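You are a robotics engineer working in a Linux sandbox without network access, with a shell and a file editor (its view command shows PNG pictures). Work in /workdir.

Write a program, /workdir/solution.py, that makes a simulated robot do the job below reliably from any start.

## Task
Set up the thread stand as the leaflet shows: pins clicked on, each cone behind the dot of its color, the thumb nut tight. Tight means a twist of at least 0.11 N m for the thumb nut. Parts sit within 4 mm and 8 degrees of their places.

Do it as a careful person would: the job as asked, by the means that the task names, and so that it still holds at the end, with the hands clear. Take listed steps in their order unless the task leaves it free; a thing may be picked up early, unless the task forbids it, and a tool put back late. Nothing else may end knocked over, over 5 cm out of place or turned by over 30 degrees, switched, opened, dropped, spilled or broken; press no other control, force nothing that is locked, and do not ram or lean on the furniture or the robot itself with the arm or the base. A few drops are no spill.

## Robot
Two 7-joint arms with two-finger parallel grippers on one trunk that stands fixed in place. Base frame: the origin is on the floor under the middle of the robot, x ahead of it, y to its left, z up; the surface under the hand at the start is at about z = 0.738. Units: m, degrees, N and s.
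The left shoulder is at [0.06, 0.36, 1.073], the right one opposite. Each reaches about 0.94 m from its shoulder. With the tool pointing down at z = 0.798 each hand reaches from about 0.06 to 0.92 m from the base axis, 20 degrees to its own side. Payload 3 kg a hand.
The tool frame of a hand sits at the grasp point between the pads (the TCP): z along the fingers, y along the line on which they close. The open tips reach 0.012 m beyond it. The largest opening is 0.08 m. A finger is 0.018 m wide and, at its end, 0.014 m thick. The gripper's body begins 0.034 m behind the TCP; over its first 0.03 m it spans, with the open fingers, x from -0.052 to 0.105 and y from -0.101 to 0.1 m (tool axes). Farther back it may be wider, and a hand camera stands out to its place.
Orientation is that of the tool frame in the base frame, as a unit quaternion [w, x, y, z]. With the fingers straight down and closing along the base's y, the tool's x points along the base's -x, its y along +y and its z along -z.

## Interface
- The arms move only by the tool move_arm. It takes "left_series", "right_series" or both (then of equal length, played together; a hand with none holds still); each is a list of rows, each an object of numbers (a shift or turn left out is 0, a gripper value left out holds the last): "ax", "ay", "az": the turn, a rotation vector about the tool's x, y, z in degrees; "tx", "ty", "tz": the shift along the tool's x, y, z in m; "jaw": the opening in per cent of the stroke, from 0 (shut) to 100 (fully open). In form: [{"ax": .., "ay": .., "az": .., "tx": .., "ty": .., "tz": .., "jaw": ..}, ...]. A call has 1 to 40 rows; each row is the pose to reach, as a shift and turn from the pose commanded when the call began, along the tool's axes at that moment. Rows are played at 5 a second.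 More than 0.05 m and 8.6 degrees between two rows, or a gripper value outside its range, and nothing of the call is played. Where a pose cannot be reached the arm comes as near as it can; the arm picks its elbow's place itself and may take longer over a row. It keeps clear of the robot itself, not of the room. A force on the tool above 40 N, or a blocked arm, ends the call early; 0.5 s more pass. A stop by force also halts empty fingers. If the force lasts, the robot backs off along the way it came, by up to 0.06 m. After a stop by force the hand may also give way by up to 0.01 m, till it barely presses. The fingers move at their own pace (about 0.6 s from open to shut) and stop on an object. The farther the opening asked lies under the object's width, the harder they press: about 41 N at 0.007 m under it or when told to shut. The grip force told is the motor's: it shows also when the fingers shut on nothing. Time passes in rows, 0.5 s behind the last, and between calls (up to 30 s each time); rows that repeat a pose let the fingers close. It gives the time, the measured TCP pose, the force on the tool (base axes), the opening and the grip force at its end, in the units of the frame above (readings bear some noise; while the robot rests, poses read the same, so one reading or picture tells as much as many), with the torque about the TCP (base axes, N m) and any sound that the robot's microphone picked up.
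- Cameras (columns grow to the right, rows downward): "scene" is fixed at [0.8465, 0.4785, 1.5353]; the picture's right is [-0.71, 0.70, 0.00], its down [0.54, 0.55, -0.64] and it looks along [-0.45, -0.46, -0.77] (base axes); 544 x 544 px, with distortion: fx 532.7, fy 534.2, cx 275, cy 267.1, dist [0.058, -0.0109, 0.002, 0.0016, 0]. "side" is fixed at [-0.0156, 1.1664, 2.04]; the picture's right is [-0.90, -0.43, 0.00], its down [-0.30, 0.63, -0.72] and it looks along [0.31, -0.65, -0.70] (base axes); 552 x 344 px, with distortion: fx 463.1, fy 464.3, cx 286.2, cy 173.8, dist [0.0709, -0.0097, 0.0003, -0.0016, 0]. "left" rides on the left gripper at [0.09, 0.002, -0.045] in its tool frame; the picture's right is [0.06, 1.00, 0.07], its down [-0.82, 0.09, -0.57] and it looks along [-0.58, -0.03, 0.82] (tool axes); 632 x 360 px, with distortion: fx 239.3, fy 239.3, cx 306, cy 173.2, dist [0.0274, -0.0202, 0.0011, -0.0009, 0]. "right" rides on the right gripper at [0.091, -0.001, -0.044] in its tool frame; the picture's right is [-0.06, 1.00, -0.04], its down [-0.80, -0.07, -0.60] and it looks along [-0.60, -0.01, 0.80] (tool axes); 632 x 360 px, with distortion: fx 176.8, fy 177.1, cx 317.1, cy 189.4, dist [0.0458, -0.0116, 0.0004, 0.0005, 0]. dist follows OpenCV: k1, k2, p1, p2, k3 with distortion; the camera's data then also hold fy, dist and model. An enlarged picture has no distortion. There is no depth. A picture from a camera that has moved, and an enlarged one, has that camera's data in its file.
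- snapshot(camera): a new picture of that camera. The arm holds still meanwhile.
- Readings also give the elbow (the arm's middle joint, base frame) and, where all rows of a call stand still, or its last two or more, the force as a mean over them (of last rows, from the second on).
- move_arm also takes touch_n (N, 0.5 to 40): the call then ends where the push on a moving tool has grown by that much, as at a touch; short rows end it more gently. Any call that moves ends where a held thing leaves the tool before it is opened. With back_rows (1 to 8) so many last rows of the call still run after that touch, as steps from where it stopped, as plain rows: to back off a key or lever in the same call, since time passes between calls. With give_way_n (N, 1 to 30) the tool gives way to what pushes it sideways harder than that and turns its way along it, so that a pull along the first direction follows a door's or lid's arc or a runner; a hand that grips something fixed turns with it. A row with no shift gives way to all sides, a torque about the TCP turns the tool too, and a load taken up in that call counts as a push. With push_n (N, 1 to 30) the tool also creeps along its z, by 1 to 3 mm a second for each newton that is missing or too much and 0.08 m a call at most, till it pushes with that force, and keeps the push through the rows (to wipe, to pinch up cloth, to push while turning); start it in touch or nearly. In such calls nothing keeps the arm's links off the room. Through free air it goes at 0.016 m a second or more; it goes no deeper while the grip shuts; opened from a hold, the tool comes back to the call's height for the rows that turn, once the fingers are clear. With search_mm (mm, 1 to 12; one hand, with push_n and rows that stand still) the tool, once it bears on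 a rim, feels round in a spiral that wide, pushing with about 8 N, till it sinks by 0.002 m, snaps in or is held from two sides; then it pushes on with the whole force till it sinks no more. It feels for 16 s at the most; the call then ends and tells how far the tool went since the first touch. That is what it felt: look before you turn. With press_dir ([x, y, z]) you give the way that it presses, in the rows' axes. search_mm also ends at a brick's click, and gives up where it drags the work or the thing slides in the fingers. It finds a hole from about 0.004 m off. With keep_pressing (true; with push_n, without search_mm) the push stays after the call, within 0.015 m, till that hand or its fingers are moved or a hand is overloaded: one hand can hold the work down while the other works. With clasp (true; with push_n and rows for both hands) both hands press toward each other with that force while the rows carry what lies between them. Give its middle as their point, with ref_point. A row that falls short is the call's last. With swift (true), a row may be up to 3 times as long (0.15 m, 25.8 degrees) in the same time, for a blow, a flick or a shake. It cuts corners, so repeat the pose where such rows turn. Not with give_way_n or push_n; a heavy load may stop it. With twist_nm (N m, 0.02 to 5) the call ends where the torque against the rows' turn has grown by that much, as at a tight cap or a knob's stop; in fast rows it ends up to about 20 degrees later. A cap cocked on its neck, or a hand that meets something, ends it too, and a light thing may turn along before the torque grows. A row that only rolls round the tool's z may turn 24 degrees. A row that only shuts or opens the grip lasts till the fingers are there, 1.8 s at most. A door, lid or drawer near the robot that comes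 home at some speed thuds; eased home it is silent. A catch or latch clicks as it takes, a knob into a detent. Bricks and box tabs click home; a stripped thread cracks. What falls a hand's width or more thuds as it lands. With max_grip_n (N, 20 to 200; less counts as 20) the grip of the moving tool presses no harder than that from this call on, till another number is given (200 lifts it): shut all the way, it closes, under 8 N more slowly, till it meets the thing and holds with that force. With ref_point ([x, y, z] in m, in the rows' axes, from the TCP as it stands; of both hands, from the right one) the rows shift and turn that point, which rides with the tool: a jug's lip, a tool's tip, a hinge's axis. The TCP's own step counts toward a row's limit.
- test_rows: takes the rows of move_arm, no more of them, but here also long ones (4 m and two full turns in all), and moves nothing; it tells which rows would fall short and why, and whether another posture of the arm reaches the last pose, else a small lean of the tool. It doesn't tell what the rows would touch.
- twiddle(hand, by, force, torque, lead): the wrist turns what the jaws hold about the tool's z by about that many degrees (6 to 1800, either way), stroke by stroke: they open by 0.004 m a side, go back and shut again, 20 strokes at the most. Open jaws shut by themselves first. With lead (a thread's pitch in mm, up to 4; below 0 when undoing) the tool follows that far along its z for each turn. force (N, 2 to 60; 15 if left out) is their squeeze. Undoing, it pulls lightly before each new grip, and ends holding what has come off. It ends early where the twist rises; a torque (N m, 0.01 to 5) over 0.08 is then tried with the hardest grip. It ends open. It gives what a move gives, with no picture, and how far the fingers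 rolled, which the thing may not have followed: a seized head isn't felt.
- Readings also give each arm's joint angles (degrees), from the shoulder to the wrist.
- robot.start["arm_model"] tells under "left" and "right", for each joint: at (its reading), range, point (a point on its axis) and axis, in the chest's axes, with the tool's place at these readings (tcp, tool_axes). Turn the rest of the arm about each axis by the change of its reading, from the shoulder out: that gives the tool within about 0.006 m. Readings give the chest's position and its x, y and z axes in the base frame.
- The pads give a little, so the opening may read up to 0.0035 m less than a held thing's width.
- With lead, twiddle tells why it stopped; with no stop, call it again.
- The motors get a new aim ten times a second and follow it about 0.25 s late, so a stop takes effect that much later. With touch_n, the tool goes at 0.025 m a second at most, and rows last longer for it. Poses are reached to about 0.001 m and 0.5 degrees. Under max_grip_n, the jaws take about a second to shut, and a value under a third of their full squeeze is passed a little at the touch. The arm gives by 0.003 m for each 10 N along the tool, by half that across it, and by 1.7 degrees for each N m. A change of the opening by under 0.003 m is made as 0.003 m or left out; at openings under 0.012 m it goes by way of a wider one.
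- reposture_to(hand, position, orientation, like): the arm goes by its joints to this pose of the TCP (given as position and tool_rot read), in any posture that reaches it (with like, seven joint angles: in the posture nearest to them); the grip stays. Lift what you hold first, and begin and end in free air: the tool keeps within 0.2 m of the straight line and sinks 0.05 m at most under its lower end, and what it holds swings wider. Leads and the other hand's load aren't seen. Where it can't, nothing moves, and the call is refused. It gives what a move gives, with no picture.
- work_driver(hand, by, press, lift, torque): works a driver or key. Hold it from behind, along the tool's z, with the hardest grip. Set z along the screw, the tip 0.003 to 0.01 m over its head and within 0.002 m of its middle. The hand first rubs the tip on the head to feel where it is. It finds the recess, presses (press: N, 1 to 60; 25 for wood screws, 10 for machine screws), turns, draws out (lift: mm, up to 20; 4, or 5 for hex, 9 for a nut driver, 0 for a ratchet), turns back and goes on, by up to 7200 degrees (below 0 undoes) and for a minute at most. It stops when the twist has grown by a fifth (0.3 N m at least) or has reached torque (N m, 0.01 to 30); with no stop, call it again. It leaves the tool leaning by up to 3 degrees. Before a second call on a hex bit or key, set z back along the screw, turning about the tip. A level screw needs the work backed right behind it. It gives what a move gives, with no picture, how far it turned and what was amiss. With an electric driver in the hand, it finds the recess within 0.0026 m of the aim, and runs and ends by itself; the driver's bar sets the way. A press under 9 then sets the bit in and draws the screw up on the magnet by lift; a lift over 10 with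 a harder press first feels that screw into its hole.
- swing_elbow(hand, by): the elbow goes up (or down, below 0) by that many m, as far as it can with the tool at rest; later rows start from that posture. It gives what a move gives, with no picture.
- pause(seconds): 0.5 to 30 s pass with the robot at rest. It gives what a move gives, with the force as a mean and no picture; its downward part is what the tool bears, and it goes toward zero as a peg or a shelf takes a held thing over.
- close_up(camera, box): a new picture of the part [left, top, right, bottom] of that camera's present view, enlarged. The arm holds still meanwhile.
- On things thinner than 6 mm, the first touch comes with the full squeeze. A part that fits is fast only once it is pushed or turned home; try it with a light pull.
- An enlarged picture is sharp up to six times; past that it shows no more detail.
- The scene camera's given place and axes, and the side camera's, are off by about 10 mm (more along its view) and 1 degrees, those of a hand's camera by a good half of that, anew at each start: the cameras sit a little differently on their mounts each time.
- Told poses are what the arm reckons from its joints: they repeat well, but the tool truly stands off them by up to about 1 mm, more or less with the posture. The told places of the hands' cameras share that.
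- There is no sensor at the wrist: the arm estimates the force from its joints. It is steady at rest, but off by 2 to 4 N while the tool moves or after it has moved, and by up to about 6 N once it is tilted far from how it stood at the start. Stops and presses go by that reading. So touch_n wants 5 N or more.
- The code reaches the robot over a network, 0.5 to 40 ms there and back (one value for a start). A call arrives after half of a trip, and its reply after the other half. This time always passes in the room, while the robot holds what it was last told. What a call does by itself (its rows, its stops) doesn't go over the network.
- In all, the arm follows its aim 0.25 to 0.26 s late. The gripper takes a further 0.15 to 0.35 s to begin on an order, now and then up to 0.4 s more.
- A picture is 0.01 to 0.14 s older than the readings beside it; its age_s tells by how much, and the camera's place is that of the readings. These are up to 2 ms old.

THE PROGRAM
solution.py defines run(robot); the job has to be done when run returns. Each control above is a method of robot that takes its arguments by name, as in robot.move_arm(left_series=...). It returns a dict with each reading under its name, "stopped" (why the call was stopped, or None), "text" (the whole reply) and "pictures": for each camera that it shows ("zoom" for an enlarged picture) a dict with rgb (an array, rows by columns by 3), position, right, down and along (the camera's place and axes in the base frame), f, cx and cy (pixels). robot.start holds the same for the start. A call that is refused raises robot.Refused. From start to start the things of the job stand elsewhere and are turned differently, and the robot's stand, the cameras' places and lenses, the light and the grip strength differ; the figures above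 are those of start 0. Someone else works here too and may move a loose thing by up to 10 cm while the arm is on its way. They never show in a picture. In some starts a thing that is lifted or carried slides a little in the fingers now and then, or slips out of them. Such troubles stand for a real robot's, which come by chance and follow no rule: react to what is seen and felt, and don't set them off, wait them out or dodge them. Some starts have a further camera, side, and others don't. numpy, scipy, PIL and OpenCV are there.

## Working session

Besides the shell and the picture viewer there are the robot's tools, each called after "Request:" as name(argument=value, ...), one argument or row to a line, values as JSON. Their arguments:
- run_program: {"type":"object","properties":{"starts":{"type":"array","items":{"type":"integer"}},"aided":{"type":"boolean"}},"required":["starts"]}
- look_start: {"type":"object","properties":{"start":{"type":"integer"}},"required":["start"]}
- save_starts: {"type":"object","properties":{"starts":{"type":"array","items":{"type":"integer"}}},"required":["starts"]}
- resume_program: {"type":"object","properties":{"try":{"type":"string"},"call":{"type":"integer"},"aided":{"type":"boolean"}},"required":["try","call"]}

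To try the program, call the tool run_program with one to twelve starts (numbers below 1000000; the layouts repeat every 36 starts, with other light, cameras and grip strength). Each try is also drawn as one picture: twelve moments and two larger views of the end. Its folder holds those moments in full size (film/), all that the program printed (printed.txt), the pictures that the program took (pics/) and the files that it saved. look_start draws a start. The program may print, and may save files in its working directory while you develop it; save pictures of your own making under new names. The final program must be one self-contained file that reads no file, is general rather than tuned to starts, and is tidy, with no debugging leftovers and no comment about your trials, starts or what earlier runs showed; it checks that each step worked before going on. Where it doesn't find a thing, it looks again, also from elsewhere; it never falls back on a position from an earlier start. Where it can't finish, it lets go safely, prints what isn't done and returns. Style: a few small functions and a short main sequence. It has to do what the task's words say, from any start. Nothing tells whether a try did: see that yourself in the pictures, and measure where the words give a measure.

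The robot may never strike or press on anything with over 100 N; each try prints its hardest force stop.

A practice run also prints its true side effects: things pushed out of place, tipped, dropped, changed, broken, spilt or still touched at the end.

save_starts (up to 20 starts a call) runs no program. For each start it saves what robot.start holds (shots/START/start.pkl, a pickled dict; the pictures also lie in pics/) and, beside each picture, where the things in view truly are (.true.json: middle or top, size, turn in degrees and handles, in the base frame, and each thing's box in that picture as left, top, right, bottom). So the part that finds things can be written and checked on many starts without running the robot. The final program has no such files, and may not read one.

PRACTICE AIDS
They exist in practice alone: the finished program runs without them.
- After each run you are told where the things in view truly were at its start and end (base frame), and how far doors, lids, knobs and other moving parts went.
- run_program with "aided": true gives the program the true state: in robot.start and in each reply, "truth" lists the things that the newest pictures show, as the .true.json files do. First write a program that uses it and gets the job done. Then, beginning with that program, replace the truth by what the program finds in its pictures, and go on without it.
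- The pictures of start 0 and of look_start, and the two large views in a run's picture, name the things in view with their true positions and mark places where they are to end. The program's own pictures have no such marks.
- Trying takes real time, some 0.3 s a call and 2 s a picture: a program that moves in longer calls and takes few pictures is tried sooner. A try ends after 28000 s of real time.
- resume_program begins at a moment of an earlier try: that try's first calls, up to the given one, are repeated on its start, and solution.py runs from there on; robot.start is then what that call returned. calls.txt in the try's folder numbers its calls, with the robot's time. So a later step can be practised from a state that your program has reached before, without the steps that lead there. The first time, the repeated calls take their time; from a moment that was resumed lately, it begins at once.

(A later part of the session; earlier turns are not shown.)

```bash
cd /workdir/src; wc -l *.py; cat ../build.sh; cat p7_job.py
```

```text
    28 drop.py
     5 ed.py
    16 exp.py
    13 fails.py
    16 fumble.py
    11 gather.py
  1303 lib.py
     8 moves.py
    70 off.py
   214 p1_shapes.py
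   100 p2_vision.py
    62 p2b_search.py
   144 p3_arm.py
   152 p4_bench.py
   170 p5_find.py
   127 p6_plan.py
   334 p7_job.py
    15 rep.py
    13 resume.py
    54 sim.py
     9 t1.py
    24 t2.py
    17 t3.py
    15 t4.py
    14 t5.py
     7 t6.py
     7 t7.py
    10 t8.py
     6 t9.py
     8 why.py
    41 wrap.py
  3013 total
#!/bin/bash
# usage: build.sh [extra files…]  → solution.py ; lib.py holds the parts alone
export LC_ALL=C; cd /workdir/src; cat p[0-9]*.py > lib.py; cat lib.py "$@" > ../solution.py; python -m py_compile ../solution.py
# ---------------------------------------------------------------- handling a part

NUDGES = [(0, 0), (1.3, 0), (-1.3, 0), (0, 1.3), (0, -1.3), (2.6, 0), (-2.6, 0)]     # across and along the jaws


def is_seated(thing, seat):
    if thing.T is None:
        return False
    off = inv(seat.T) @ thing.T
    slack = 4 + seat.entry * Z * (thing.kind is NUT)
    return norm((apply(off, thing.kind.middle) - thing.kind.middle) / slack) < 1 and off[2, 2] > np.cos(np.radians(7))


def approach(bench, arm, goal, hover, thing):
    """Comes down to hover over the goal; gives two views of the thing, taken on the way."""
    heights = hover + np.array([70, 40, 20, 0])
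    high = heights[np.isfinite(arm.solve([raised(goal, height) for height in heights])[1]).argmax()]
    travel(bench, arm, raised(goal, high), goal)
    log('joints', arm.joints.round(), (arm.joints - arm.solve([arm.T])[0][0]).round(), 'drift', round(norm(arm.drift(WRIST))))
    far = arm.look(thing.corners)
    if not arm.move(raised(goal, hover), step=20):
        raise Trouble(f'the hand was stopped over the {thing.kind.name}')
    return [far, arm.look(thing.corners)]


def lower(arm, *poses):
    """Goes down to the last pose or to a touch, slowly at the end; gives the way that is left."""
    path = [arm.T, *between([arm.T, *poses], 5)]
    arm.move(*path[1:-2], *between(path[-3:], 2), touch_n=9)
    log('lower', (arm.T - poses[-1])[:3, 3], arm.force)
    return (arm.T - poses[-1])[2, 3]


def check_grip(bench, arm):
    """Sees how the load sits in the fingers; it may have slid."""
    thing, view = arm.load, arm.look(arm.load.corners)
    if arm.opening < 3:
        raise Trouble(f'the {thing.kind.name} slipped out of the fingers')
    guesses = firm, slid = [Thing(thing.kind, arm.T @ inv(arm.grip)) for _ in range(2)]
    fit(slid, [view], bench.bodies(thing), (4, .5, 4, .5, 8, .5), 1, arm.T)
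    for guess in guesses:
        fit(guess, [view], bench.bodies(thing), (.7, .7, .7, .5, 1.5, .5), .4, arm.T)
    best = slid if slid.support > firm.support + .06 else firm
    log('grip', [(round(g.support, 2), (inv(arm.T) @ g.T @ arm.grip)[:3, 3], rotvec(inv(arm.T) @ g.T @ arm.grip)) for g in guesses], arm.opening)
    if best.support > SEEN / 2:
        thing.T, arm.grip = best.T, inv(best.T) @ arm.T


def square_to_block(bench, mast, views):
    """Plans on the mast turned toward the middle of its play, as it wedges in its block at the end of it."""
    block = Thing(BLOCK, mast.T)
    if fit(block, views, bench.bodies(*bench.all(BLOCK)), (1, 1, 1, .3, .3, 4)) > SEEN:
        mast.T = mast.T @ pose(turn=rotvec(inv(mast.T) @ block.T) * Z * .6)


def take(bench, plan):
    """Picks the thing up, if it still is where it was."""
    arm, thing = plan.arm, plan.thing
    arm.jaws(plan.opening)
    before, views = thing.T, approach(bench, arm, thing.T @ plan.grip, HOVER, thing)
    seen = refit(bench, thing, views[1:]) and refit(bench, thing, views, .8, .4)
    log('sight', round(thing.support, 2), apply(thing.T - before, thing.kind.middle), rotvec(thing.T @ inv(before)), 'over floor', round(thing.corners[:, 2].min() - bench.floor, 1))
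    if not seen or norm(apply(thing.T - before, thing.kind.middle)) > 5:
        thing.T = None
        raise Trouble(f'the {thing.kind.name} has been moved')
    if thing.kind in MASTS:
        square_to_block(bench, thing, views)
    goal = thing.T @ plan.grip
    if lower(arm, goal @ pose(15 * goal[2, :3] * (X + Z)), goal) > 4:
        raise Trouble(f'the hand met something at the {thing.kind.name}')
    arm.jaws(0)
    if arm.opening < max(plan.opening - 15, 3):
        raise Trouble(f'the fingers missed the {thing.kind.name}')
    arm.load, arm.grip, thing.seat = thing, inv(thing.T) @ arm.T, None
    if not arm.move(raised(arm.T, HOVER), step=5, touch_n=13):
        if arm.opening > 3:
            lower(arm, goal)
            let_go(arm, plan.opening)
        raise Trouble(f'the {thing.kind.name} did not come up')
    check_grip(bench, arm)


def click(arm):
    """Presses the held pin down, harder and harder; tells whether it was heard to snap on."""
    for force in (8, 15, 24, 30):
        if not arm.snaps:
            arm.press(force)
    if not arm.snaps:
        arm.move(raised(arm.T, -1.7))
    arm.press(2)
    return arm.snaps > 0


def pin_lean(bench, seat, views):
    """How far aside the tip of this seat's pin stands; a pin has some play on its stud."""
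    pin = min(bench.all(PIN), key=lambda pin: norm(pin.seat.at - seat.at))
    pin.T = pin.seat.T
    seen = fit(pin, views, bench.bodies(pin), (1.5, 1.5, .3, 2, 2, 1), .4) > SEEN
    log('lean', round(pin.support, 2), apply(pin.T - pin.seat.T, 80 * Z))
    return apply(pin.T - pin.seat.T, 80 * Z) * (X + Y) * seen


def insert(bench, plan, views):
    """Lowers the load onto its seat, feeling round for it if need be; tells whether it went on."""
    arm, seat = plan.arm, plan.seat
    arm.snaps, mounting = 0, seat.under is bench.base
    sideways, rim = np.array([unit(np.cross(arm.T[:3, 1], Z)), arm.T[:3, 1]]), 9
    aside = pose(pin_lean(bench, seat, views)) if mounting and seat.kind is HOLDER else pose()
    for nudge in pose(NUDGES @ sideways):
        check_grip(bench, arm)
        goal = nudge @ seat.T @ plan.spin @ arm.grip
        lower(arm, aside @ raised(goal, seat.entry + 6))
        left = lower(arm, aside @ raised(goal, .7 * seat.entry + 4), raised(goal, seat.drop))
        if mounting and seat.kind is PIN:
            rim = max(rim, min(left, 13))
            if left < rim - 1.7 and click(arm):
                return True
        elif left < (6 if mounting else 13):
            return True
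        arm.move(aside @ raised(goal, seat.entry + 12), step=8)
    return False


def tighten(bench, plan):
    """Turns the held nut down its thread until it bears on the bar and takes the twist."""
    arm, nut, seat = plan.arm, plan.thing, plan.seat
    arm.press(5)
    arm.load, nut.seat, hold = None, seat, arm.T[2, 3] - nut.T[2, 3]
    centre = arm.T[:2, 3]
    for torque in (.3, .3, .3, .3, .25, .25, .2, .2, .2, .2):
        firm = arm.twiddle(720, torque) and arm.twiddle(90, .2)
        seen = fit(nut, [arm.look(nut.corners)], bench.bodies(nut), (.5, .5, 2, .5, .5, .5), .4) > SEEN
        log('nut', round(nut.support, 2), (nut.T - seat.T)[:3, 3], arm.T[:2, 3] - centre, arm.joints[6])
        if not seen:
            raise Trouble('the thumb nut has come off')
        if firm and nut.T[2, 3] < seat.T[2, 3] + 1:
            bench.tight = True
            return
        if firm:
            arm.twiddle(-300, torque)
        arm.move(pose([*centre, nut.T[2, 3] + hold], rotvec(upright(arm.T @ DOWN))) @ DOWN)
    raise Trouble('the thumb nut does not get tight')


def let_go(arm, opening):
    arm.load = None
    arm.jaws(opening)
    arm.move(raised(arm.T, 75), step=15)


def follow_mast(bench, arm, mast, views):
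    """Fits the mast, also in views from both sides, as the bar may hide it; tells whether it was seen."""
    over, views = arm.T, list(views)
    for side in pose(np.outer((40, -40), bench.base.T[:3, 1])) @ over:
        if clearance(hand(round(arm.opening)), side, bench.cloud(arm.load)) > 15 and arm.move(side, step=20):
            views.append(arm.look(mast.corners))
    arm.move(over, step=20)
    before = mast.T  # log
    seen = fit(mast, views, bench.bodies(mast), (1, 1, 1, .3, .3, 1.5), .4) > .75 * SEEN
    log('mast', round(mast.support, 2), apply(mast.T - before, 110 * Z), rotvec(inv(bench.base.T) @ mast.T))
    return seen


def put(bench, plan):
    """Brings the load to its seat, lets go and looks whether it sits there."""
    arm, thing, seat = plan.arm, plan.thing, plan.seat
    views = approach(bench, arm, seat.T @ plan.spin @ arm.grip, seat.entry + 25, seat.mast or seat.under)
    mounting = seat.under is bench.base
    if mounting and not (follow_mast(bench, arm, seat.mast, views) if seat.mast else follow_base(bench, views)):
        raise Trouble('the stand has been moved')
    if not insert(bench, plan, views):
        raise Trouble(f'the {thing.kind.name} does not go on')
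    if thing.kind is NUT and seat.mast:
        tighten(bench, plan)
    let_go(arm, plan.opening)
    thing.T = seat.T
    seen = refit(bench, thing, [arm.look(thing.corners)], 1 if mounting else 2.5, .5)
    log('sits', round(thing.support, 2), apply(inv(seat.T) @ thing.T, thing.kind.middle) - thing.kind.middle, rotvec(inv(seat.T) @ thing.T))
    if not seen:
        raise Trouble(f'the {thing.kind.name} is not where it was put')
    if mounting and is_seated(thing, seat):
        thing.seat = seat


# ---------------------------------------------------------------- the job

def seats_for(bench, thing):
    """The free seats that suit the thing; a cone's is behind the dot of its colour."""
    seats = [seat for seat in bench.seats if seat.kind is thing.kind]
    if thing.kind is CONE:
        cones = [cone for cone in bench.all(CONE) if cone.colour is not None]
        unlike = cdist([cone.colour for cone in cones], [seat.colour for seat in seats], 'sqeuclidean')
        return [seats[linear_sum_assignment(unlike)[1][cones.index(thing)]]]
    return [seat for seat in seats if seat in (thing.seat, *bench.free_seats())]


def future(bench, thing):
    """The task of mounting the thing, as it will be when its turn comes."""
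    seats = seats_for(bench, thing)
    return bench, thing, seats, later_cloud(bench, thing.kind, seats)


def plan_easiest(bench, things):
    """A move that mounts one of the things, or brings it to where it can be mounted from; or None."""
    tasks = [(bench, thing, seats_for(bench, thing), bench.cloud(thing)) for thing in things]
    plan = cheapest(plan_move(*task) for task in tasks)
    if plan and plan.cost < 14:
        return plan
    return cheapest([plan, first(plan_relay(*task) for task in tasks)])


def plan_room(bench, thing, parts):
    """A move that clears one of these parts away from beside the thing; or None."""
    def distance(part):
        return cdist(obstacles([part])[:, :2], obstacles([thing])[:, :2]).min()

    for part in sorted(parts, key=distance):
        if distance(part) < 100 and not part.cleared and (plan := plan_relay(*future(bench, part))):
            part.cleared = True
            return plan
    return None


def next_moves(bench, kind):
    """Moves toward mounting this kind of part, the most pressing first; None for those that cannot be made."""
    held = [arm.load for arm in bench.arms if arm.load]
    loose = held or [thing for thing in bench.known() if thing.kind.grips and not thing.seat]
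    due, others = [thing for thing in loose if thing.kind is kind], [thing for thing in loose if thing.kind is not kind]
    topmost = [part for part in bench.known(*bench.covered()) if part.seat and part.kind not in (PIN, HOLDER) and not held]
    for thing in others:
        if held or not plan_move(*future(bench, thing)):
            yield plan_relay(*future(bench, thing)) or plan_room(bench, thing, topmost)
    full = later_cloud(bench, kind, [])
    yield plan_easiest(bench, [thing for thing in due if all(way.cost > 12 for way in grips(bench, thing, full))])
    yield plan_easiest(bench, due)
    for thing in due:
        yield plan_room(bench, thing, others) or plan_room(bench, thing, topmost)


def recover(bench):
    """Lifts the hands off the work and looks where everything is now."""
    for arm in bench.arms:
        arm.read(arm.robot.pause(seconds=.5))
        if arm.opening < 3:
            arm.load = None
        if not arm.load:
            arm.jaws(min(arm.opening + 6, 80))
        if arm.T[2, 3] < bench.ceiling:
            arm.move(raised(arm.T, 75), step=12)
    survey(bench)


def advance(bench):
    """Makes the next move, if any is left."""
    for seat in bench.free_seats()[:1]:
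        if not (plan := first(next_moves(bench, seat.kind))):
            raise Trouble(f'the next {seat.kind.name} cannot be found or reached')
        log('PLAN', describe(bench, plan))
        bench.failures.append((plan.arm, plan.thing.T @ plan.grip))
        if not plan.arm.load:
            take(bench, plan)
        put(bench, plan)
        bench.failures.pop()


def assemble(bench):
    """Mounts all parts in the leaflet's order, taking up the work anew after each mishap."""
    mishaps = 0
    for _ in range(70):
        try:
            if mishaps:
                recover(bench)
            advance(bench)
            if not bench.free_seats():
                return
            mishaps = 0
        except (Trouble, bench.robot.Refused) as trouble:
            mishaps += 1
            if mishaps > 6:
                raise
            print(f'{trouble}; looking again')
            log(halt(mishaps))
    raise Trouble('the parts do not stay in their places')


def straighten(bench):
    """Turns the bar, which the nut has dragged round within its play, along the base again."""
    bar, = bench.all(BAR)
    for _ in range(3):
        along = Thing(BAR, bench.base.T @ pose(bar.seat.at, -2 * Z))
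        along.T[:3, 3] = bar.T[:3, 3]
        plan = cheapest(way for way in grips(bench, along, bench.cloud(bar), 15) if abs(way.grip[0, 3]) > 30)
        if not plan:
            break
        arm, goal = plan.arm, along.T @ plan.grip
        arm.jaws(70)
        travel(bench, arm, raised(goal, HOVER), goal)
        if lower(arm, goal) < 4:
            arm.jaws(13)
        let_go(arm, 50)
        seen = fit(along, [arm.look(bar.corners)], bench.bodies(bar), (2, 2, 1, .5, .5, 4)) > SEEN
        bar.T = along.T
        log('straight', round(along.support, 2), rotvec(inv(bench.base.T) @ bar.T))
        if seen and abs(rotvec(inv(bench.base.T) @ bar.T)[2] + 2) < 2.5:
            return
    raise Trouble('the guide bar does not stay along the base')


def withdraw(bench):
    """Sets down what the hands still hold and takes them clear of the work."""
    for arm in bench.arms:
        with suppress(Trouble, bench.robot.Refused):
            if thing := arm.load:
                spots = [spot for tilt in {0, thing.kind.rests[-1]} for spot in islice(free_spots(bench, thing, tilt), 20)]
                if plan := plan_move(bench, thing, spots, bench.cloud(thing)):
                    put(bench, plan)
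        with suppress(Trouble, bench.robot.Refused):
            travel(bench, arm, arm.home)


def run(robot):
    bench = Bench(robot)
    try:
        get_bearings(bench)
        assemble(bench)
        straighten(bench)
    except (Trouble, robot.Refused) as trouble:
        print(f'Giving up: {trouble}')
    withdraw(bench)
    for thing in bench.things:
        if thing.kind.grips and not thing.seat:
            print(f'Not done: {thing.kind.name} not mounted')
    if not bench.tight:
        print('Not done: the thumb nut is not tight')
```

```bash
cd /workdir/src; cat p1_shapes.py p2_vision.py p2b_search.py
```

```text
"""Sets up the thread stand: pins, holders, cones, masts, guide bar and thumb nut.

Every part is found by fitting the edges of its shape to pictures of the hand cameras.
Lengths are in mm, angles in degrees; a pose is a 4 x 4 matrix in the robot's base frame.
"""
from collections import namedtuple
from contextlib import suppress
from functools import cache
from itertools import islice, product, takewhile

import cv2
import numpy as np
from numpy.linalg import inv, norm
from scipy.optimize import least_squares, linear_sum_assignment
from scipy.spatial import ConvexHull, KDTree
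from scipy.spatial.distance import cdist
from scipy.spatial.transform import Rotation

X, Y, Z = np.eye(3)


class Trouble(Exception):
    """A step did not work."""


# ---------------------------------------------------------------- poses

def pose(shift=(0, 0, 0), turn=(0, 0, 0)):
    """The pose, or row of poses, with that shift and rotation vector."""
    shift, turn = np.broadcast_arrays(shift, turn)
    T = np.zeros(shift.shape[:-1] + (4, 4))
    T[..., :3, :3] = Rotation.from_rotvec(np.array(turn, float), degrees=True).as_matrix()
    T[..., :3, 3], T[..., 3, 3] = shift, 1
    return T


def frame(axes, metres):
    """The pose with these axes and this origin, as the robot tells them."""
    return pose(1000 * np.array(metres), rotvec(np.transpose(axes)))


def rotvec(T):
    return Rotation.from_matrix(T[..., :3, :3]).as_rotvec(degrees=True)


def apply(T, points):
    return points @ T[:3, :3].T + T[:3, 3]


def raised(T, height):
    return pose(height * Z) @ T


def unit(vectors):
    return vectors / np.maximum(norm(vectors, axis=-1, keepdims=True), 1e-9)


def wrap(angle, period=360):
    return (angle + period / 2) % period - period / 2


def swing(a, b):
    """The rotation vector that takes direction a to direction b."""
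    axis = np.cross(a, b)
    return unit(axis) * np.degrees(np.arctan2(norm(axis), a @ b))


DOWN = pose(turn=180 * Y)


# ---------------------------------------------------------------- shapes

def solid(z0, z1, r0, r1=None, core=(0, 0), at=(0, 0), rims=(1, 1)):
    """An upright frustum whose section is a rectangle of half sides `core`, grown by r."""
    return [*at, *core, z0, z1, r0, r0 if r1 is None else r1, *rims]


def box(z0, z1, half_x, half_y, r=1, **more):
    return solid(z0, z1, r, core=(half_x - r, half_y - r), **more)


def line(z, r, **more):
    """A closed line on a level face: a printed ring or the mouth of a hole."""
    return solid(z, z, r, rims=(1, 0), **more)


def gap(shape, points):
    """The signed distance of points from a shape, which is an array of solids."""
    x, y, a, b, z0, z1, r0, r1 = shape[shape[:, 5] > shape[:, 4], :8].T
    dx, dy, z = abs(points[..., :1] - x) - a, abs(points[..., 1:2] - y) - b, points[..., 2:]

    def corner(u, v):
        return np.where((u > 0) & (v > 0), np.sqrt(u * u + v * v), np.maximum(u, v))

    side = corner(dx, dy) - r0 - (r1 - r0) * np.clip((z - z0) / (z1 - z0), 0, 1)
    return corner(side, np.maximum(z0 - z, z - z1)).min(-1)


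def rings(shape, count=96):
    """The lower and upper rim of each solid, as polygons."""
    angles = (np.arange(count) + .5) * 2 * np.pi / count
    out, s = np.c_[np.cos(angles), np.sin(angles)], shape[:, None, None]
    level = s[..., :2] + np.sign(out) * s[..., 2:4] + out * shape[:, 6:8, None, None]
    return np.concatenate([level, shape[:, 4:6, None, None].repeat(count, 2)], -1)


def outline(shape, eye, count):
    """Evenly spread points and tangents on the rims and silhouettes, as seen from eye."""
    here = rings(shape)
    ahead, low, high, rims = np.roll(here, -1, 2), here[:, 0], here[:, 1], shape[:, 8:] > 0
    facing = (np.cross(ahead[:, 0] - low, high - low) * (eye - low)).sum(-1) > 0
    sides = facing != np.roll(facing, 1, 1)
    starts = np.r_[here[rims].reshape(-1, 3), low[sides]]
    ends = np.r_[ahead[rims].reshape(-1, 3), high[sides]]
    run = np.cumsum(norm(ends - starts, axis=1))
    marks = (np.arange(count) + .5) * run[-1] / count
    k = np.searchsorted(run, marks)
    tangents = unit(ends - starts)[k]
    return ends[k] - tangents * (run[k] - marks)[:, None], tangents


def skin(shape, step):
    """Points on the surface, about a step apart."""
    corners = rings(shape).reshape(-1, 3)
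    spans = [slice(a - 1, b + step, step) for a, b in zip(corners.min(0), corners.max(0))]
    points = np.mgrid[spans].reshape(3, -1).T
    points = points[abs(gap(shape, points) - step / 2) <= step / 2]
    away = gap(shape, points)[:, None]
    return points - away * unit(gap(shape, points[:, None] + .01 * np.eye(3)) - away)


class Kind:
    """A sort of thing. Its z axis points up where it is mounted.

    turns: in how many ways round it fits; rests: the tilts at which it may lie;
    grips: (x, z, width, cost) of the places to hold it by.
    """

    def __init__(self, name, solids, turns=24, rests=(0,), grips=()):
        self.name, self.shape = name, np.array(solids, float)
        self.turns, self.rests, self.grips = turns, rests, grips
        self.corners = rings(self.shape, 16).reshape(-1, 3)
        self.middle = (self.corners.min(0) + self.corners.max(0)) / 2
        self.radius = norm(self.corners - self.middle, axis=1).max()
        self.skin = skin(self.shape, 5 + self.radius / 25)


def resting(kind, tilt):
    """The pose of a thing that lies at that tilt on the plane z = 0, its middle over the origin."""
    T = pose(turn=tilt * Y) @ pose(-kind.middle)
    return raised(T, -apply(T, kind.corners)[:, 2].min())


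class Thing:
    def __init__(self, kind, T=None):
        self.kind, self.T = kind, T
        self.colour = self.seat = None
        self.support, self.cleared = 0, False

    @property
    def middle(self):
        return apply(self.T, self.kind.middle)

    @property
    def corners(self):
        return apply(self.T, self.kind.corners)


STUDS = [(x, -18) for x in (-99, -33, 33, 99)]
DOTS = [(x, -50) for x, _ in STUDS]
SOCKET = (0, 44)
PLATE = 18

BASE = Kind('base', [
    box(-16, -3, 137, 62, 14), solid(-3, 0, 14, 11, core=(123, 48), rims=(0, 1)),
    box(0, 22, 13, 13, 3, at=SOCKET), line(22, 1, core=(6.5, 6.5), at=SOCKET),
    *[line(0, r, at=dot) for dot in DOTS for r in (5.9, 7.5)],
    *[solid(0, 6.9, 5, at=stud) for stud in STUDS],
    *[solid(6.9, 8, 5, 3.9, at=stud, rims=(0, 1)) for stud in STUDS]], turns=1)
PIN = Kind('pin', [solid(0, 13, 13), solid(13, 78.5, 4), solid(78.5, 80, 4, 2.5, rims=(0, 1))],
           rests=(0, 97), grips=[(0, 62, 8, 0), (0, 70, 8, .5), (0, 50, 8, 1), (0, 30, 8, 1.5), (0, 6, 26, 9)])
HOLDER = Kind('holder', [solid(0, 3.5, 18.8), solid(3.5, 38, 13.3, 10.2), line(38, 4.5)],
              rests=(0, 15, 104), grips=[(0, 32, 22, 0), (0, 40, 21, 9), (0, 18, 24, 9)])
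CONE = Kind('cone', [solid(0, 2, 23, rims=(1, 0)), solid(2, 68, 24.2, 17.5), solid(68, 77, 10.8),
                     line(77, 7.6)], rests=(0, 96), grips=[(0, 60, 38, 0), (0, 35, 43, 9)])
LOWER = Kind('lower mast', [box(0, 20, 6, 6), box(20, 110, 10, 10, 2), line(110, 1, core=(6.5, 6.5))],
             turns=4, rests=(0, 90), grips=[(0, 92, 20, 0), (0, 104, 20, 6), (0, 65, 20, 3), (0, 35, 20, 6), (0, 8, 12, 9)])
UPPER = Kind('upper mast', [box(0, 20, 6, 6), box(20, 104, 8.5, 8.5, 1.5), box(104, 112, 6, 6),
                            solid(112, 125, 3)],
             turns=4, rests=(0, 90), grips=[(0, 96, 17, 0), (0, 65, 17, 3), (0, 35, 17, 6), (0, 8, 12, 9)])
BAR = Kind('guide bar', [
    *[box(1, 8.3, 52.5, 8, 1.5, at=(x, 0)) for x in (-62.5, 62.5)],
    box(0, 9.5, 12, 12, 2), line(9.5, .5, core=(6.5, 6.5)),
    *[line(8.3, r, at=(x, 0)) for x, _ in STUDS for r in (3, 5)]],
    turns=2, grips=[(0, 5, 24, 0)] + [(side * x, 5, 16, cost) for x, cost in ((50, .7), (68, 1.7), (86, 2.7), (104, 9))
                                      for side in (-1, 1)])
NUT = Kind('thumb nut', [solid(0, 15.5, 13.8), solid(15.5, 16.5, 13.8, 12.8, rims=(0, 1))],
           grips=[(0, 15, 27, 0), (0, 21, 27, 9)])
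BLOCK = Kind('block', [box(-1, 19, 18, 18, 1.5)], turns=4)
LEAFLET = Kind('leaflet', [box(0, 302, 1.5, 213)], turns=1, rests=(30,))
MASTS = LOWER, UPPER


@cache
def hand(opening):
    """The gripper with its camera and wrist, in the tool frame."""
    fingers = [box(z0, z1, half_x, half_y, at=(0, side * (opening / 2 + out))) for side in (-1, 1)
               for z0, z1, half_x, half_y, out in ((-8, 12, 9, 7, 7), (-14, -2, 10, 7, 14), (-34, -14, 11, 9, 18))]
    return np.array(fingers + [
        solid(-93, -34, 16, 12, core=(10, 91)), box(-88, -42, 18, 23, at=(-37, 0)),
        box(-89, -47, 21, 19, at=(90, 0)), box(-100, -65, 30, 10, at=(50, 0)),
        solid(-260, -90, 50), box(-148, -107, 30, 30, 15, at=(0, 65))])


# ---------------------------------------------------------------- seeing

class View:
    """An enlarged picture, the pose of its camera, and the hand that stands before it."""

    def __init__(self, picture, camera, own_hand):
        self.rgb = cv2.GaussianBlur(picture['rgb'], (0, 0), .7)
        self.lens = np.array([[picture['f'], 0, picture['cx']], [0, picture['f'], picture['cy']], Z])
        self.camera, self.own_hand = camera, own_hand

    def pixels(self, points):
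        seen = apply(self.lens @ inv(self.camera)[:3], points)
        return (seen[..., :2] / np.maximum(seen[..., 2:], 1)).astype('f4')

    def shades(self, points):
        """The logarithm of the colour at a grid of points."""
        rgb = cv2.remap(self.rgb, self.pixels(points), None, cv2.INTER_LINEAR, borderMode=cv2.BORDER_REPLICATE)
        return np.log(rgb + np.float32(40))

    def shows(self, points, bodies):
        """Which points lie in the picture, hidden by none of the (pose, shape) bodies."""
        pixels = self.pixels(points)
        inside = ((pixels > 3) & (pixels < np.array(self.rgb.shape[1::-1]) - 4)).all(1)
        inside[inside] = in_sight(points[inside], self.camera[:3, 3], [self.own_hand, *bodies])
        return inside


def in_sight(points, eye, bodies):
    """Which points have a free line to the eye."""
    free = np.ones(len(points), bool)
    shares = np.r_[np.geomspace(.002, .1, 12), np.arange(.13, .9, .03)]
    rays = points[:, None] + (eye - points)[:, None] * shares[:, None]
    for T, shape in bodies:
        local, corners = apply(inv(T), rays), rings(shape, 16).reshape(-1, 3)
        near = ((local > corners.min(0)) & (local < corners.max(0))).all(-1)
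        free[np.nonzero(near)[0][gap(shape, local[near]) < -.1]] = False
    return free


def edges(view, thing, bodies, reach):
    """The thing's visible outline: points, normals, and offsets and strengths of edges beside them."""
    eye = view.camera[:3, 3]
    points, tangents = outline(thing.kind.shape, apply(inv(thing.T), eye), int(100 + 3 * thing.kind.radius))
    points, tangents = apply(thing.T, points), tangents @ thing.T[:3, :3].T
    seen = view.shows(points, [(thing.T, thing.kind.shape), *bodies])
    if not seen.any():
        return None
    points, rays = points[seen], unit(eye - points[seen])
    normals = unit(np.cross(tangents[seen], rays))
    step = max(np.median((points - eye) @ view.camera[:3, 2]) / view.lens[0, 0], reach / 25)
    count = int(reach / step) + 4
    offsets = step * np.arange(-count, count + 1)
    grid = points[:, None] + normals[:, None] * offsets[:, None]
    a, b, c = (view.shades(grid + k * step * np.cross(normals, rays)[:, None]) for k in (-1.5, 0, 1.5))
    mean = (a + b + c) / 3
    across, along = norm(mean[:, 2:] - mean[:, :-2], axis=2), norm(c - a, axis=2)[:, 2:-2]
    before, peak, after = across[:, :-2], across[:, 1:-1], across[:, 2:]
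    strength = (peak > before) * (peak >= after) * (along < .7 * peak) * peak ** 2 / (peak ** 2 + .07 ** 2)
    place = offsets[2:-2] + step * np.clip((after - before) / np.maximum(2 * peak - before - after, 1e-6), -1, 1) / 2
    best = np.argsort(-strength, 1)[:, :5]
    return points, normals, np.take_along_axis(place, best, 1), np.take_along_axis(strength, best, 1)


def settle(slopes, offsets, strength, starts, home, spread, blurs):
    """From each start, slides the outline onto the edges; gives the best motion and its support."""
    motions, stiffness = starts, len(slopes) / 200 / spread ** 2
    for blur in blurs:
        pull = strength * np.exp(-.5 * ((offsets - (motions @ slopes.T)[..., None]) / blur) ** 2)
        aims, weights = offsets[np.arange(len(slopes)), pull.argmax(2)], pull.max(2)
        weighted = slopes.T * weights[:, None]
        motions = np.linalg.solve(weighted @ slopes + np.diag(stiffness),
                                  weighted @ aims[..., None] + (stiffness * home)[:, None])[..., 0]
    best = (weights.mean(1) - .003 * (((motions - home) / spread) ** 2).sum(1)).argmax()
    return motions[best], weights[best].sum() / max(len(slopes), 60)


def fit(thing, views, bodies, spread, blur=.5, about=None):
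    """Moves the thing to where the views show it; gives the share of its outline that was found.

    spread: how far it may be off, as shifts and turns in the frame `about` (level, if left out).
    """
    about = pose(thing.middle) if about is None else about
    spread, moved, dice = np.array(spread, float), np.zeros(6), np.random.default_rng(0)
    for share, tries in ((1, 12), (.4, 6), (.1, 1)):
        reach = 3 * blur + 2.5 * share * spread[:3].max()
        found = [e for e in (edges(view, thing, bodies, reach) for view in views) if e]
        if not found:
            thing.support = 0
            break
        points, normals, offsets, strength = map(np.concatenate, zip(*found))
        normals = normals @ about[:3, :3]
        slopes = np.c_[normals, np.radians(np.cross(apply(inv(about), points), normals))]
        starts = np.r_[np.zeros((1, 6)), dice.normal(size=(tries - 1, 6)) * spread * share]
        blurs = np.geomspace(reach / 3, blur, 8)
        motion, thing.support = settle(slopes, offsets, strength, starts, -moved, spread, blurs)
        thing.T = about @ pose(motion[:3], motion[3:]) @ inv(about) @ thing.T
        moved += motion
    return thing.support


class Relief:
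    """The edges in several views, laid on level planes, to search the table for a shape."""

    def __init__(self, views, area, cell):
        self.cell, self.size = cell, (1120 // cell, 720 // cell)
        self.grid = area @ np.diag([self.cell, self.cell, 1, 1]) @ pose([-self.size[0] / 2, -self.size[1] / 2, 0])
        self.maps = [(self.edge_map(view), apply(inv(self.grid), view.camera[:3, 3])) for view in views]
        self.layers = {}

    def edge_map(self, view):
        """For each cell of the table: the edge's doubled direction, and whether the view shows it."""
        fine = self.grid @ np.diag([.5, .5, 1, 1]) @ pose([-.5, -.5, 0])
        warp = inv((view.lens @ (inv(view.camera) @ fine)[:3])[:, [0, 1, 3]]), (2 * self.size[0], 2 * self.size[1])
        shades = cv2.warpPerspective(np.log(view.rgb + np.float32(40)), *warp)
        shown = cv2.erode(cv2.warpPerspective(np.ones(view.rgb.shape[:2], 'u1'), *warp), np.ones((7, 7)))
        slope = ((cv2.Scharr(shades, -1, 1, 0) + 1j * cv2.Scharr(shades, -1, 0, 1)) ** 2).sum(2) * shown
        slope /= cv2.GaussianBlur(abs(slope), (0, 0), 2) + .6
        field = cv2.GaussianBlur(np.dstack([slope.real, slope.imag, shown]), (0, 0), .8)
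        return cv2.resize(field, self.size, interpolation=cv2.INTER_AREA).astype('f2')

    def layer(self, height):
        """The mean of the views' edges, if all that they show were at this height."""
        if height not in self.layers:
            total = 0
            for field, eye in self.maps:
                share = height / eye[2]
                total += cv2.warpAffine(field.astype('f4'), np.c_[np.eye(2) * (1 - share), eye[:2] * share], self.size)
            self.layers[height] = np.pad((total[..., 0] + 1j * total[..., 1]) / (total[..., 2] + 1), 80)
        return self.layers[height]

    def scores(self, points, tangents):
        """How well the outline fits at each cell; its edges must show in every direction."""
        phases = (tangents[:, 1] + 1j * tangents[:, 0]) ** 2
        groups = np.round(np.angle(phases / phases[0]) / np.pi).astype(int) % 2
        sums = np.zeros((2, *self.size[::-1]), 'c8')
        for point, phase, group in zip(points, phases, groups):
            x, y = 80 + np.round(point[:2] / self.cell).astype(int)
            sums[group] += self.layer(4 * round(point[2] / 4))[y:y + self.size[1], x:x + self.size[0]] * complex(phase)
        return np.sqrt(sums.real.clip(0).prod(0)) / len(points)

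    def candidates(self, kind, tilt, height, count):
        """The likeliest poses of a shape that rests at that tilt, that high over the table."""
        rest = raised(resting(kind, tilt), height)
        shape = np.r_[kind.shape, BLOCK.shape] if kind in MASTS and not tilt else kind.shape
        eye = apply(inv(rest), 600 * Z)
        points, tangents = outline(shape, eye, 130)
        tangents = tangents @ rest[:3, :3].T
        seen = in_sight(points, eye, [(np.eye(4), shape)]) & (abs(tangents[:, 2]) < .9)
        points, tangents = apply(rest, points[seen]), tangents[seen]
        step = 30 if kind.turns > 4 and tilt < 30 else 75 * self.cell / kind.radius
        yaws = np.arange(0, 360 / (1 if tilt else kind.turns), step)
        best, which = np.zeros((2, *self.size[::-1]))
        for yaw in yaws:
            turned = pose(turn=yaw * Z)
            score = self.scores(apply(turned, points), apply(turned, tangents))
            which[score > best], best = yaw, np.maximum(best, score)
        ys, xs = np.nonzero((best == cv2.dilate(best, np.ones((9, 9)))) & (best > 0))
        top = np.argsort(-best[ys, xs])[:count]
        return [pose(apply(self.grid, np.array([x, y, 0])), which[y, x] * Z + swing(X, unit(self.grid[:3, 0]))) @ rest
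                for x, y in zip(xs[top], ys[top])]
```

```bash
cd /workdir/src; cat p3_arm.py p4_bench.py
```

```text
# ---------------------------------------------------------------- the arms

ELBOW, WRIST = 3, 4
STRETCHED = 29      # the elbow's angle when the arm is straight


def camera_pose(picture):
    return frame([picture[axis] for axis in ('right', 'down', 'along')], picture['position'])


def between(poses, step):
    """The poses after the first, filled up to steps that are short enough for a row."""
    path = []
    for a, b in zip(poses, poses[1:]):
        change = inv(a) @ b
        count = int(max(norm(change[:3, 3]) / step, norm(rotvec(change)) / 7.5)) + 1
        shares = np.arange(1, count + 1)[:, None] / count
        path += list(a @ pose(shares * change[:3, 3], shares * rotvec(change)))
    return path


class Arm:
    """One arm: its readings, its reach, its moves and its camera."""

    def __init__(self, robot, side):
        start, model = robot.start, robot.start['arm_model'][side]
        self.robot, self.side, lens = robot, side, start['pictures'][side]
        self.focal, self.centre, self.size = lens['f'], np.r_[lens['cx'], lens['cy']], np.array(lens['rgb'].shape[1::-1])
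        self.rest, self.limits = np.array(model['at']), np.transpose(model['range'])
        self.axes, self.pivots = np.array(model['axis']), 1000 * np.array(model['point'])
        self.chest = frame(start['chest axes'], start['chest position'])
        self.tcp = frame(model['tool_axes'], model['tcp'])
        self.shoulder = apply(self.chest, self.pivots[0])
        self.home = pose(self.shoulder + [340, 0, 220]) @ DOWN
        self.load, self.grip, self.snaps = None, None, 0
        self.read(start)
        self.mount = self.told_mount = inv(self.T) @ camera_pose(lens)

    def read(self, reply):
        w, *xyz = reply[self.side + '_tool_rot']
        self.T = frame(Rotation.from_quat([*xyz, w]).as_matrix().T, reply[self.side + '_position'])
        self.joints = np.array(reply[self.side + '_joint angles'])
        self.force = np.array(reply[self.side + '_contact_force'])
        self.opening = 1000 * reply[self.side + '_opening']
        self.snaps += 'snap' in reply['text']
        if self.load:
            self.load.T = self.T @ inv(self.grip)
        return reply

    def chain(self, joints):
        """For rows of joint angles: the tool's poses, the joints' axes and their pivots."""
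        T, axes, pivots = np.tile(self.chest, (len(joints), 1, 1)), [], []
        for axis, pivot, turn in zip(self.axes, self.pivots, (joints - self.rest).T):
            T = T @ pose(pivot, turn[:, None] * axis)
            axes.append(T[:, :3, :3] @ axis)
            pivots.append(T[:, :3, 3])
            T = T @ pose(-pivot)
        return T @ self.tcp, np.stack(axes, 1), np.stack(pivots, 1)

    def solve(self, goals):
        """Joint angles for each pose, and how awkward they are (inf: out of reach)."""
        goals, (low, high) = np.array(goals), self.limits
        joints, centre = np.tile(self.rest, (len(goals), 1)), (low[6] + high[6]) / 2
        for turn in range(40):
            T, axes, pivots = self.chain(joints)
            miss = np.c_[(goals - T)[:, :3, 3] / 5, rotvec(goals @ inv(T))]
            if abs(miss).max() < .05:
                break
            J = np.concatenate([np.radians(np.cross(axes, T[:, None, :3, 3] - pivots)) / 5, axes], 2)
            J[:, :6] *= turn > 0
            step = (J @ np.linalg.solve(J.swapaxes(1, 2) @ J + .002 * np.eye(6), miss[..., None]))[..., 0]
            joints += step / np.maximum(abs(step[:, :6]).max(1, keepdims=True) / 15, 1)
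            joints[:, 6] = centre + wrap(joints[:, 6] - centre)
            joints[:, :6] = np.clip(joints, low + 6, high - 6)[:, :6]
            joints[:, 3] = np.maximum(joints[:, 3], STRETCHED)
        room = np.minimum(np.minimum(joints - low, high - joints).min(1), joints[:, 3] - STRETCHED + 6)
        other_hand = norm(pivots - (self.home[:3, 3] + 80 * Z) * [1, -1, 1], axis=2).min(1)
        fine = (norm(miss, axis=1) < .2) & (room > 5) & (other_hand > 280)
        return joints, np.where(fine, 30 / np.maximum(room, 5), np.inf)

    def series(self, path):
        """The argument of move_arm that leads along these poses."""
        changes = inv(self.T) @ np.array(path)
        turns = rotvec(changes)
        for before, turn in zip(turns, turns[1:]):
            if norm(turn - before) > 180:
                turn -= 360 * unit(turn)
        rows = np.c_[changes[:, :3, 3] / 1000, turns].tolist()
        return {self.side + '_series': [dict(zip(('tx', 'ty', 'tz', 'ax', 'ay', 'az'), row)) for row in rows]}

    def can_follow(self, poses):
        return 'fall short' not in self.robot.test_rows(**self.series(poses))['text']

    def move(self, *poses, step=35, **options):
        """Goes straight from pose to pose; tells whether nothing stopped it."""
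        path = between([self.T, *poses], step) + [poses[-1]] * 2
        for k in range(0, len(path), 23):
            if self.read(self.robot.move_arm(**self.series(path[k:k + 23]), **options))['stopped']:
                return False
        return True

    def drift(self, joint):
        """How far the joint stands from its place in the planned posture."""
        now, planned = self.chain(np.r_[[self.joints], self.solve([self.T])[0]])[2][:, joint]
        return now - planned

    def raise_elbow(self):
        drift = self.drift(ELBOW)
        if norm(drift) > 60 and drift[2] < 0:
            log('elbow', self.side, self.joints.round(), drift.round(), self.T[:3, 3].round())
            self.read(self.robot.swing_elbow(hand=self.side, by=.3))
            log('swung', self.joints.round())

    def press(self, force):
        down = (-self.T[2, :3]).tolist()
        self.read(self.robot.move_arm(**self.series([self.T] * 5), push_n=force, press_dir=down))
        log('press', force, self.T[:3, 3], self.force)

    def twiddle(self, by, torque):
        """Turns a nut; tells whether it took that torque."""
        reply = self.robot.twiddle(hand=self.side, by=by, force=20, torque=torque, lead=by / abs(by))
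        return 'rose to the torque' in (self.read(reply)['stopped'] or '')

    def jaws(self, opening):
        self.read(self.robot.move_arm(**{self.side + '_series': [{'jaw': float(opening / .8)}]}))

    def picture(self, aim, half):
        """An enlarged picture; its middle and half height are given as tangents of the view angle."""
        half = self.size * np.clip(self.focal * half / self.size[1], 1 / 12, 1 / 2)
        middle = np.clip(self.focal * np.array(aim) + self.centre, half, self.size - half)
        reply = self.robot.close_up(camera=self.side, box=np.r_[middle - half, middle + half].tolist())
        self.T = camera_pose(reply['pictures']['zoom']) @ inv(self.told_mount)
        return View(reply['pictures']['zoom'], self.T @ self.mount, (self.T, hand(round(self.opening))[:7]))

    def look(self, points):
        """A picture that takes in these points."""
        seen = apply(inv(self.T @ self.mount), points)
        seen = np.clip(seen[:, :2] / seen[:, 2:].clip(1), -self.centre / self.focal, self.centre / self.focal)
        return self.picture((seen.min(0) + seen.max(0)) / 2, (np.ptp(seen, axis=0) / [3.5, 2]).max() + .05)

    def look_around(self):
        return [self.picture(aim, .315) for aim in product((-.55, .55), (-.31, .31))]


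# ---------------------------------------------------------------- the bench

# What goes where on the base: at which height, how much higher it meets its seat, how much higher it is let go.
LEAFLET_STEPS = [(PIN, STUDS, 0, 8, 0), (HOLDER, STUDS, 13, 67, 8), (CONE, STUDS, 17, 63, 1),
                 (LOWER, [SOCKET], 2, 20, 0), (UPPER, [SOCKET], 92, 20, 0),
                 (BAR, [SOCKET], 196.5, 21, 0), (NUT, [SOCKET], 208, 9, 2)]


class Seat:
    """A place for a part, given in the frame of the thing under it. On a mast, it follows that mast."""

    def __init__(self, kind, under, at=(0, 0, 0), entry=0, drop=0, mast=None):
        self.kind, self.under, self.at, self.entry, self.drop = kind, under, np.array(at), entry, drop
        self.mast, self.colour = mast, None

    @property
    def T(self):
        if self.mast and self.mast.seat:
            return self.mast.T @ pose(self.at - self.mast.seat.at)
        return self.under.T @ pose(self.at)


class Bench:
    """The arms and all that is known to stand on the table."""

    def __init__(self, robot):
        self.robot, self.arms = robot, [Arm(robot, side) for side in ('left', 'right')]
        self.floor, self.ceiling = 745, 1075
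        self.things = [Thing(kind) for kind in (BASE, LEAFLET, BLOCK, BLOCK, *[PIN, HOLDER, CONE] * 4,
                                                LOWER, UPPER, BAR, NUT)]
        self.base = self.things[0]
        (lower,), (upper,) = map(self.all, MASTS)
        self.seats = [Seat(kind, self.base, (*spot, z), entry, drop, {UPPER: lower, BAR: upper, NUT: upper}.get(kind))
                      for kind, spots, z, entry, drop in LEAFLET_STEPS for spot in spots]
        self.workers, self.failures, self.tight = [], [], False
        self.mat = self.supports = None

    def all(self, kind):
        return [thing for thing in self.things if thing.kind is kind]

    def free_seats(self):
        return [seat for seat in self.seats if all(thing.seat is not seat for thing in self.things)]

    def covered(self):
        mounted = [thing for thing in self.things if thing.seat]
        return [a for a, b in product(mounted, mounted) if unit(b.seat.at - a.seat.at)[2] > .999]

    def holder(self, thing):
        return next((arm for arm in self.arms if arm.load is thing), None)

    def move_base(self, T):
        for thing in self.things:
            if thing.seat:
                thing.T = T @ inv(self.base.T) @ thing.T
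        self.base.T = T

    def known(self, *but):
        return [thing for thing in self.things if thing.T is not None and thing not in but]

    def bodies(self, *but):
        return [(thing.T, thing.kind.shape) for thing in self.known(*but)]

    def cloud(self, *but):
        return obstacles(self.known(*but))


def obstacles(items):
    """Points on these things or filled seats, and under the bar, where no hand gets from above."""
    return np.concatenate([np.zeros((0, 3))] + [apply(item.T, item.kind.skin) - depth * Z for item in items
                                                for depth in range(0, 170 if item.kind is BAR else 1, 20)])


def clearance(shape, T, cloud):
    """How far a shape at that pose keeps from the points, up to 20 mm."""
    local, corners = apply(inv(T), cloud), rings(shape, 16).reshape(-1, 3)
    near = ((local > corners.min(0) - 20) & (local < corners.max(0) + 20)).all(1)
    return gap(shape, local[near]).min(initial=20)


def crossing(arm, goal):
    """Poses from the tool's to the goal; the wrist turns the way round that its joint allows."""
    lean = swing(arm.T[:3, 2], goal[:3, 2])
    wrist = (arm.solve([goal])[0][0, 6] - arm.joints[6]) * (arm.axes[6] @ arm.tcp[:3, 2])
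    roll = wrist + wrap(rotvec(inv(pose(turn=lean) @ arm.T) @ goal)[2] - wrist)
    shift = (goal - arm.T)[:3, 3]
    shares = np.linspace(0, 1, int(max(norm(shift) / 33, np.hypot(norm(lean), roll) / 7.3)) + 2)[:, None]
    return pose(arm.T[:3, 3] + shares * shift, shares * lean) @ pose(turn=rotvec(arm.T)) @ pose(turn=shares * roll * Z)


def go(arm, *poses):
    if not arm.move(*poses) or norm(arm.T - poses[-1]) > 15:
        raise Trouble(f'the {arm.side} hand was stopped on its way')
    arm.raise_elbow()


def reposture(bench, arm, goal):
    """Takes the arm by its joints, high over the table, into the planned posture above the goal."""
    log('reposture', arm.joints.round())
    here, there = (raised(T, max(bench.ceiling + 30 - T[2, 3], 0)) for T in (arm.T, goal))
    arm.move(here)
    x, y, z, w = Rotation.from_matrix(goal[:3, :3]).as_quat().tolist()
    arm.read(arm.robot.reposture_to(hand=arm.side, position=(there[:3, 3] / 1000).tolist(),
                                    orientation=[w, x, y, z], like=arm.solve([there])[0][0].tolist()))


def travel(bench, arm, goal, *then):
    """Brings the hand to the goal over all that is in the way, in a posture that can go on to `then`."""
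    for other in bench.arms:
        if other is not arm and goal is not arm.home and norm(other.T - other.home) > 20:
            travel(bench, other, other.home)
    path, cloud = crossing(arm, goal), bench.cloud(arm.load)
    if len(bench.known()) < len(bench.things):
        path[:, 2, 3] = path[:, 2, 3].clip(bench.ceiling)
    parts = [(hand(round(arm.opening)), np.eye(4))] + ([(arm.load.kind.shape, inv(arm.grip))] if arm.load else [])
    while any(clearance(shape, T @ held, cloud) < 10 for T in between(path, 15)[:-1] for shape, held in parts):
        path[:, 2, 3] = np.maximum(path[:, 2, 3], path[:, 2, 3].min() + 20)
    if arm.can_follow([*path[::3], path[-1], goal, *then]):
        go(arm, *path, goal)
        if not then or norm(arm.drift(WRIST)) < 50:
            return
    reposture(bench, arm, goal)
    go(arm, goal)


def viewpoints(bench, arm, point, count, slant, aside=0):
    """High, unlike poses from which the camera has the point that far aside of its picture's middle."""
    poses = np.array([pose(turn=yaw * Z) @ DOWN @ pose(turn=[roll, pitch, 0]) for yaw, pitch, roll
                      in product(range(0, 360, 30), (-10, 5, 20, 35), (-20, 0, 20))])
    cameras = poses @ arm.mount
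    rays = cameras[:, :3, :3] @ unit(Z + aside * X)
    distance = (point[2] - bench.ceiling - cameras[:, 2, 3].clip(30)) / rays[:, 2]
    poses[:, :3, 3] = point - cameras[:, :3, 3] - rays * distance[:, None]
    usable = np.flatnonzero(arm.solve(poses)[1] < 1.5)
    usable = usable[np.argsort(rays[usable, 2])]
    usable = usable[:max(4 * count, (-rays[usable, 2] > np.cos(np.radians(slant))).sum())]
    traits, chosen = np.c_[rays, .4 * poses[:, :3, 0]], list(usable[:1])
    while len(chosen) < min(count, len(usable)):
        chosen.append(usable[norm(traits[usable, None] - traits[chosen], axis=2).min(1).argmax()])
    return list(poses[chosen])


def tour(bench, arm, poses):
    """Yields at each of the poses that the hand gets to, in an order that spares the wrist."""
    wrists = arm.solve([arm.T, *poses])[0][:, 6]
    for k in np.argsort(wrists[1:] * np.sign(wrists.mean() - wrists[0])):
        try:
            travel(bench, arm, poses[k])
        except arm.robot.Refused:
            continue
        yield
```

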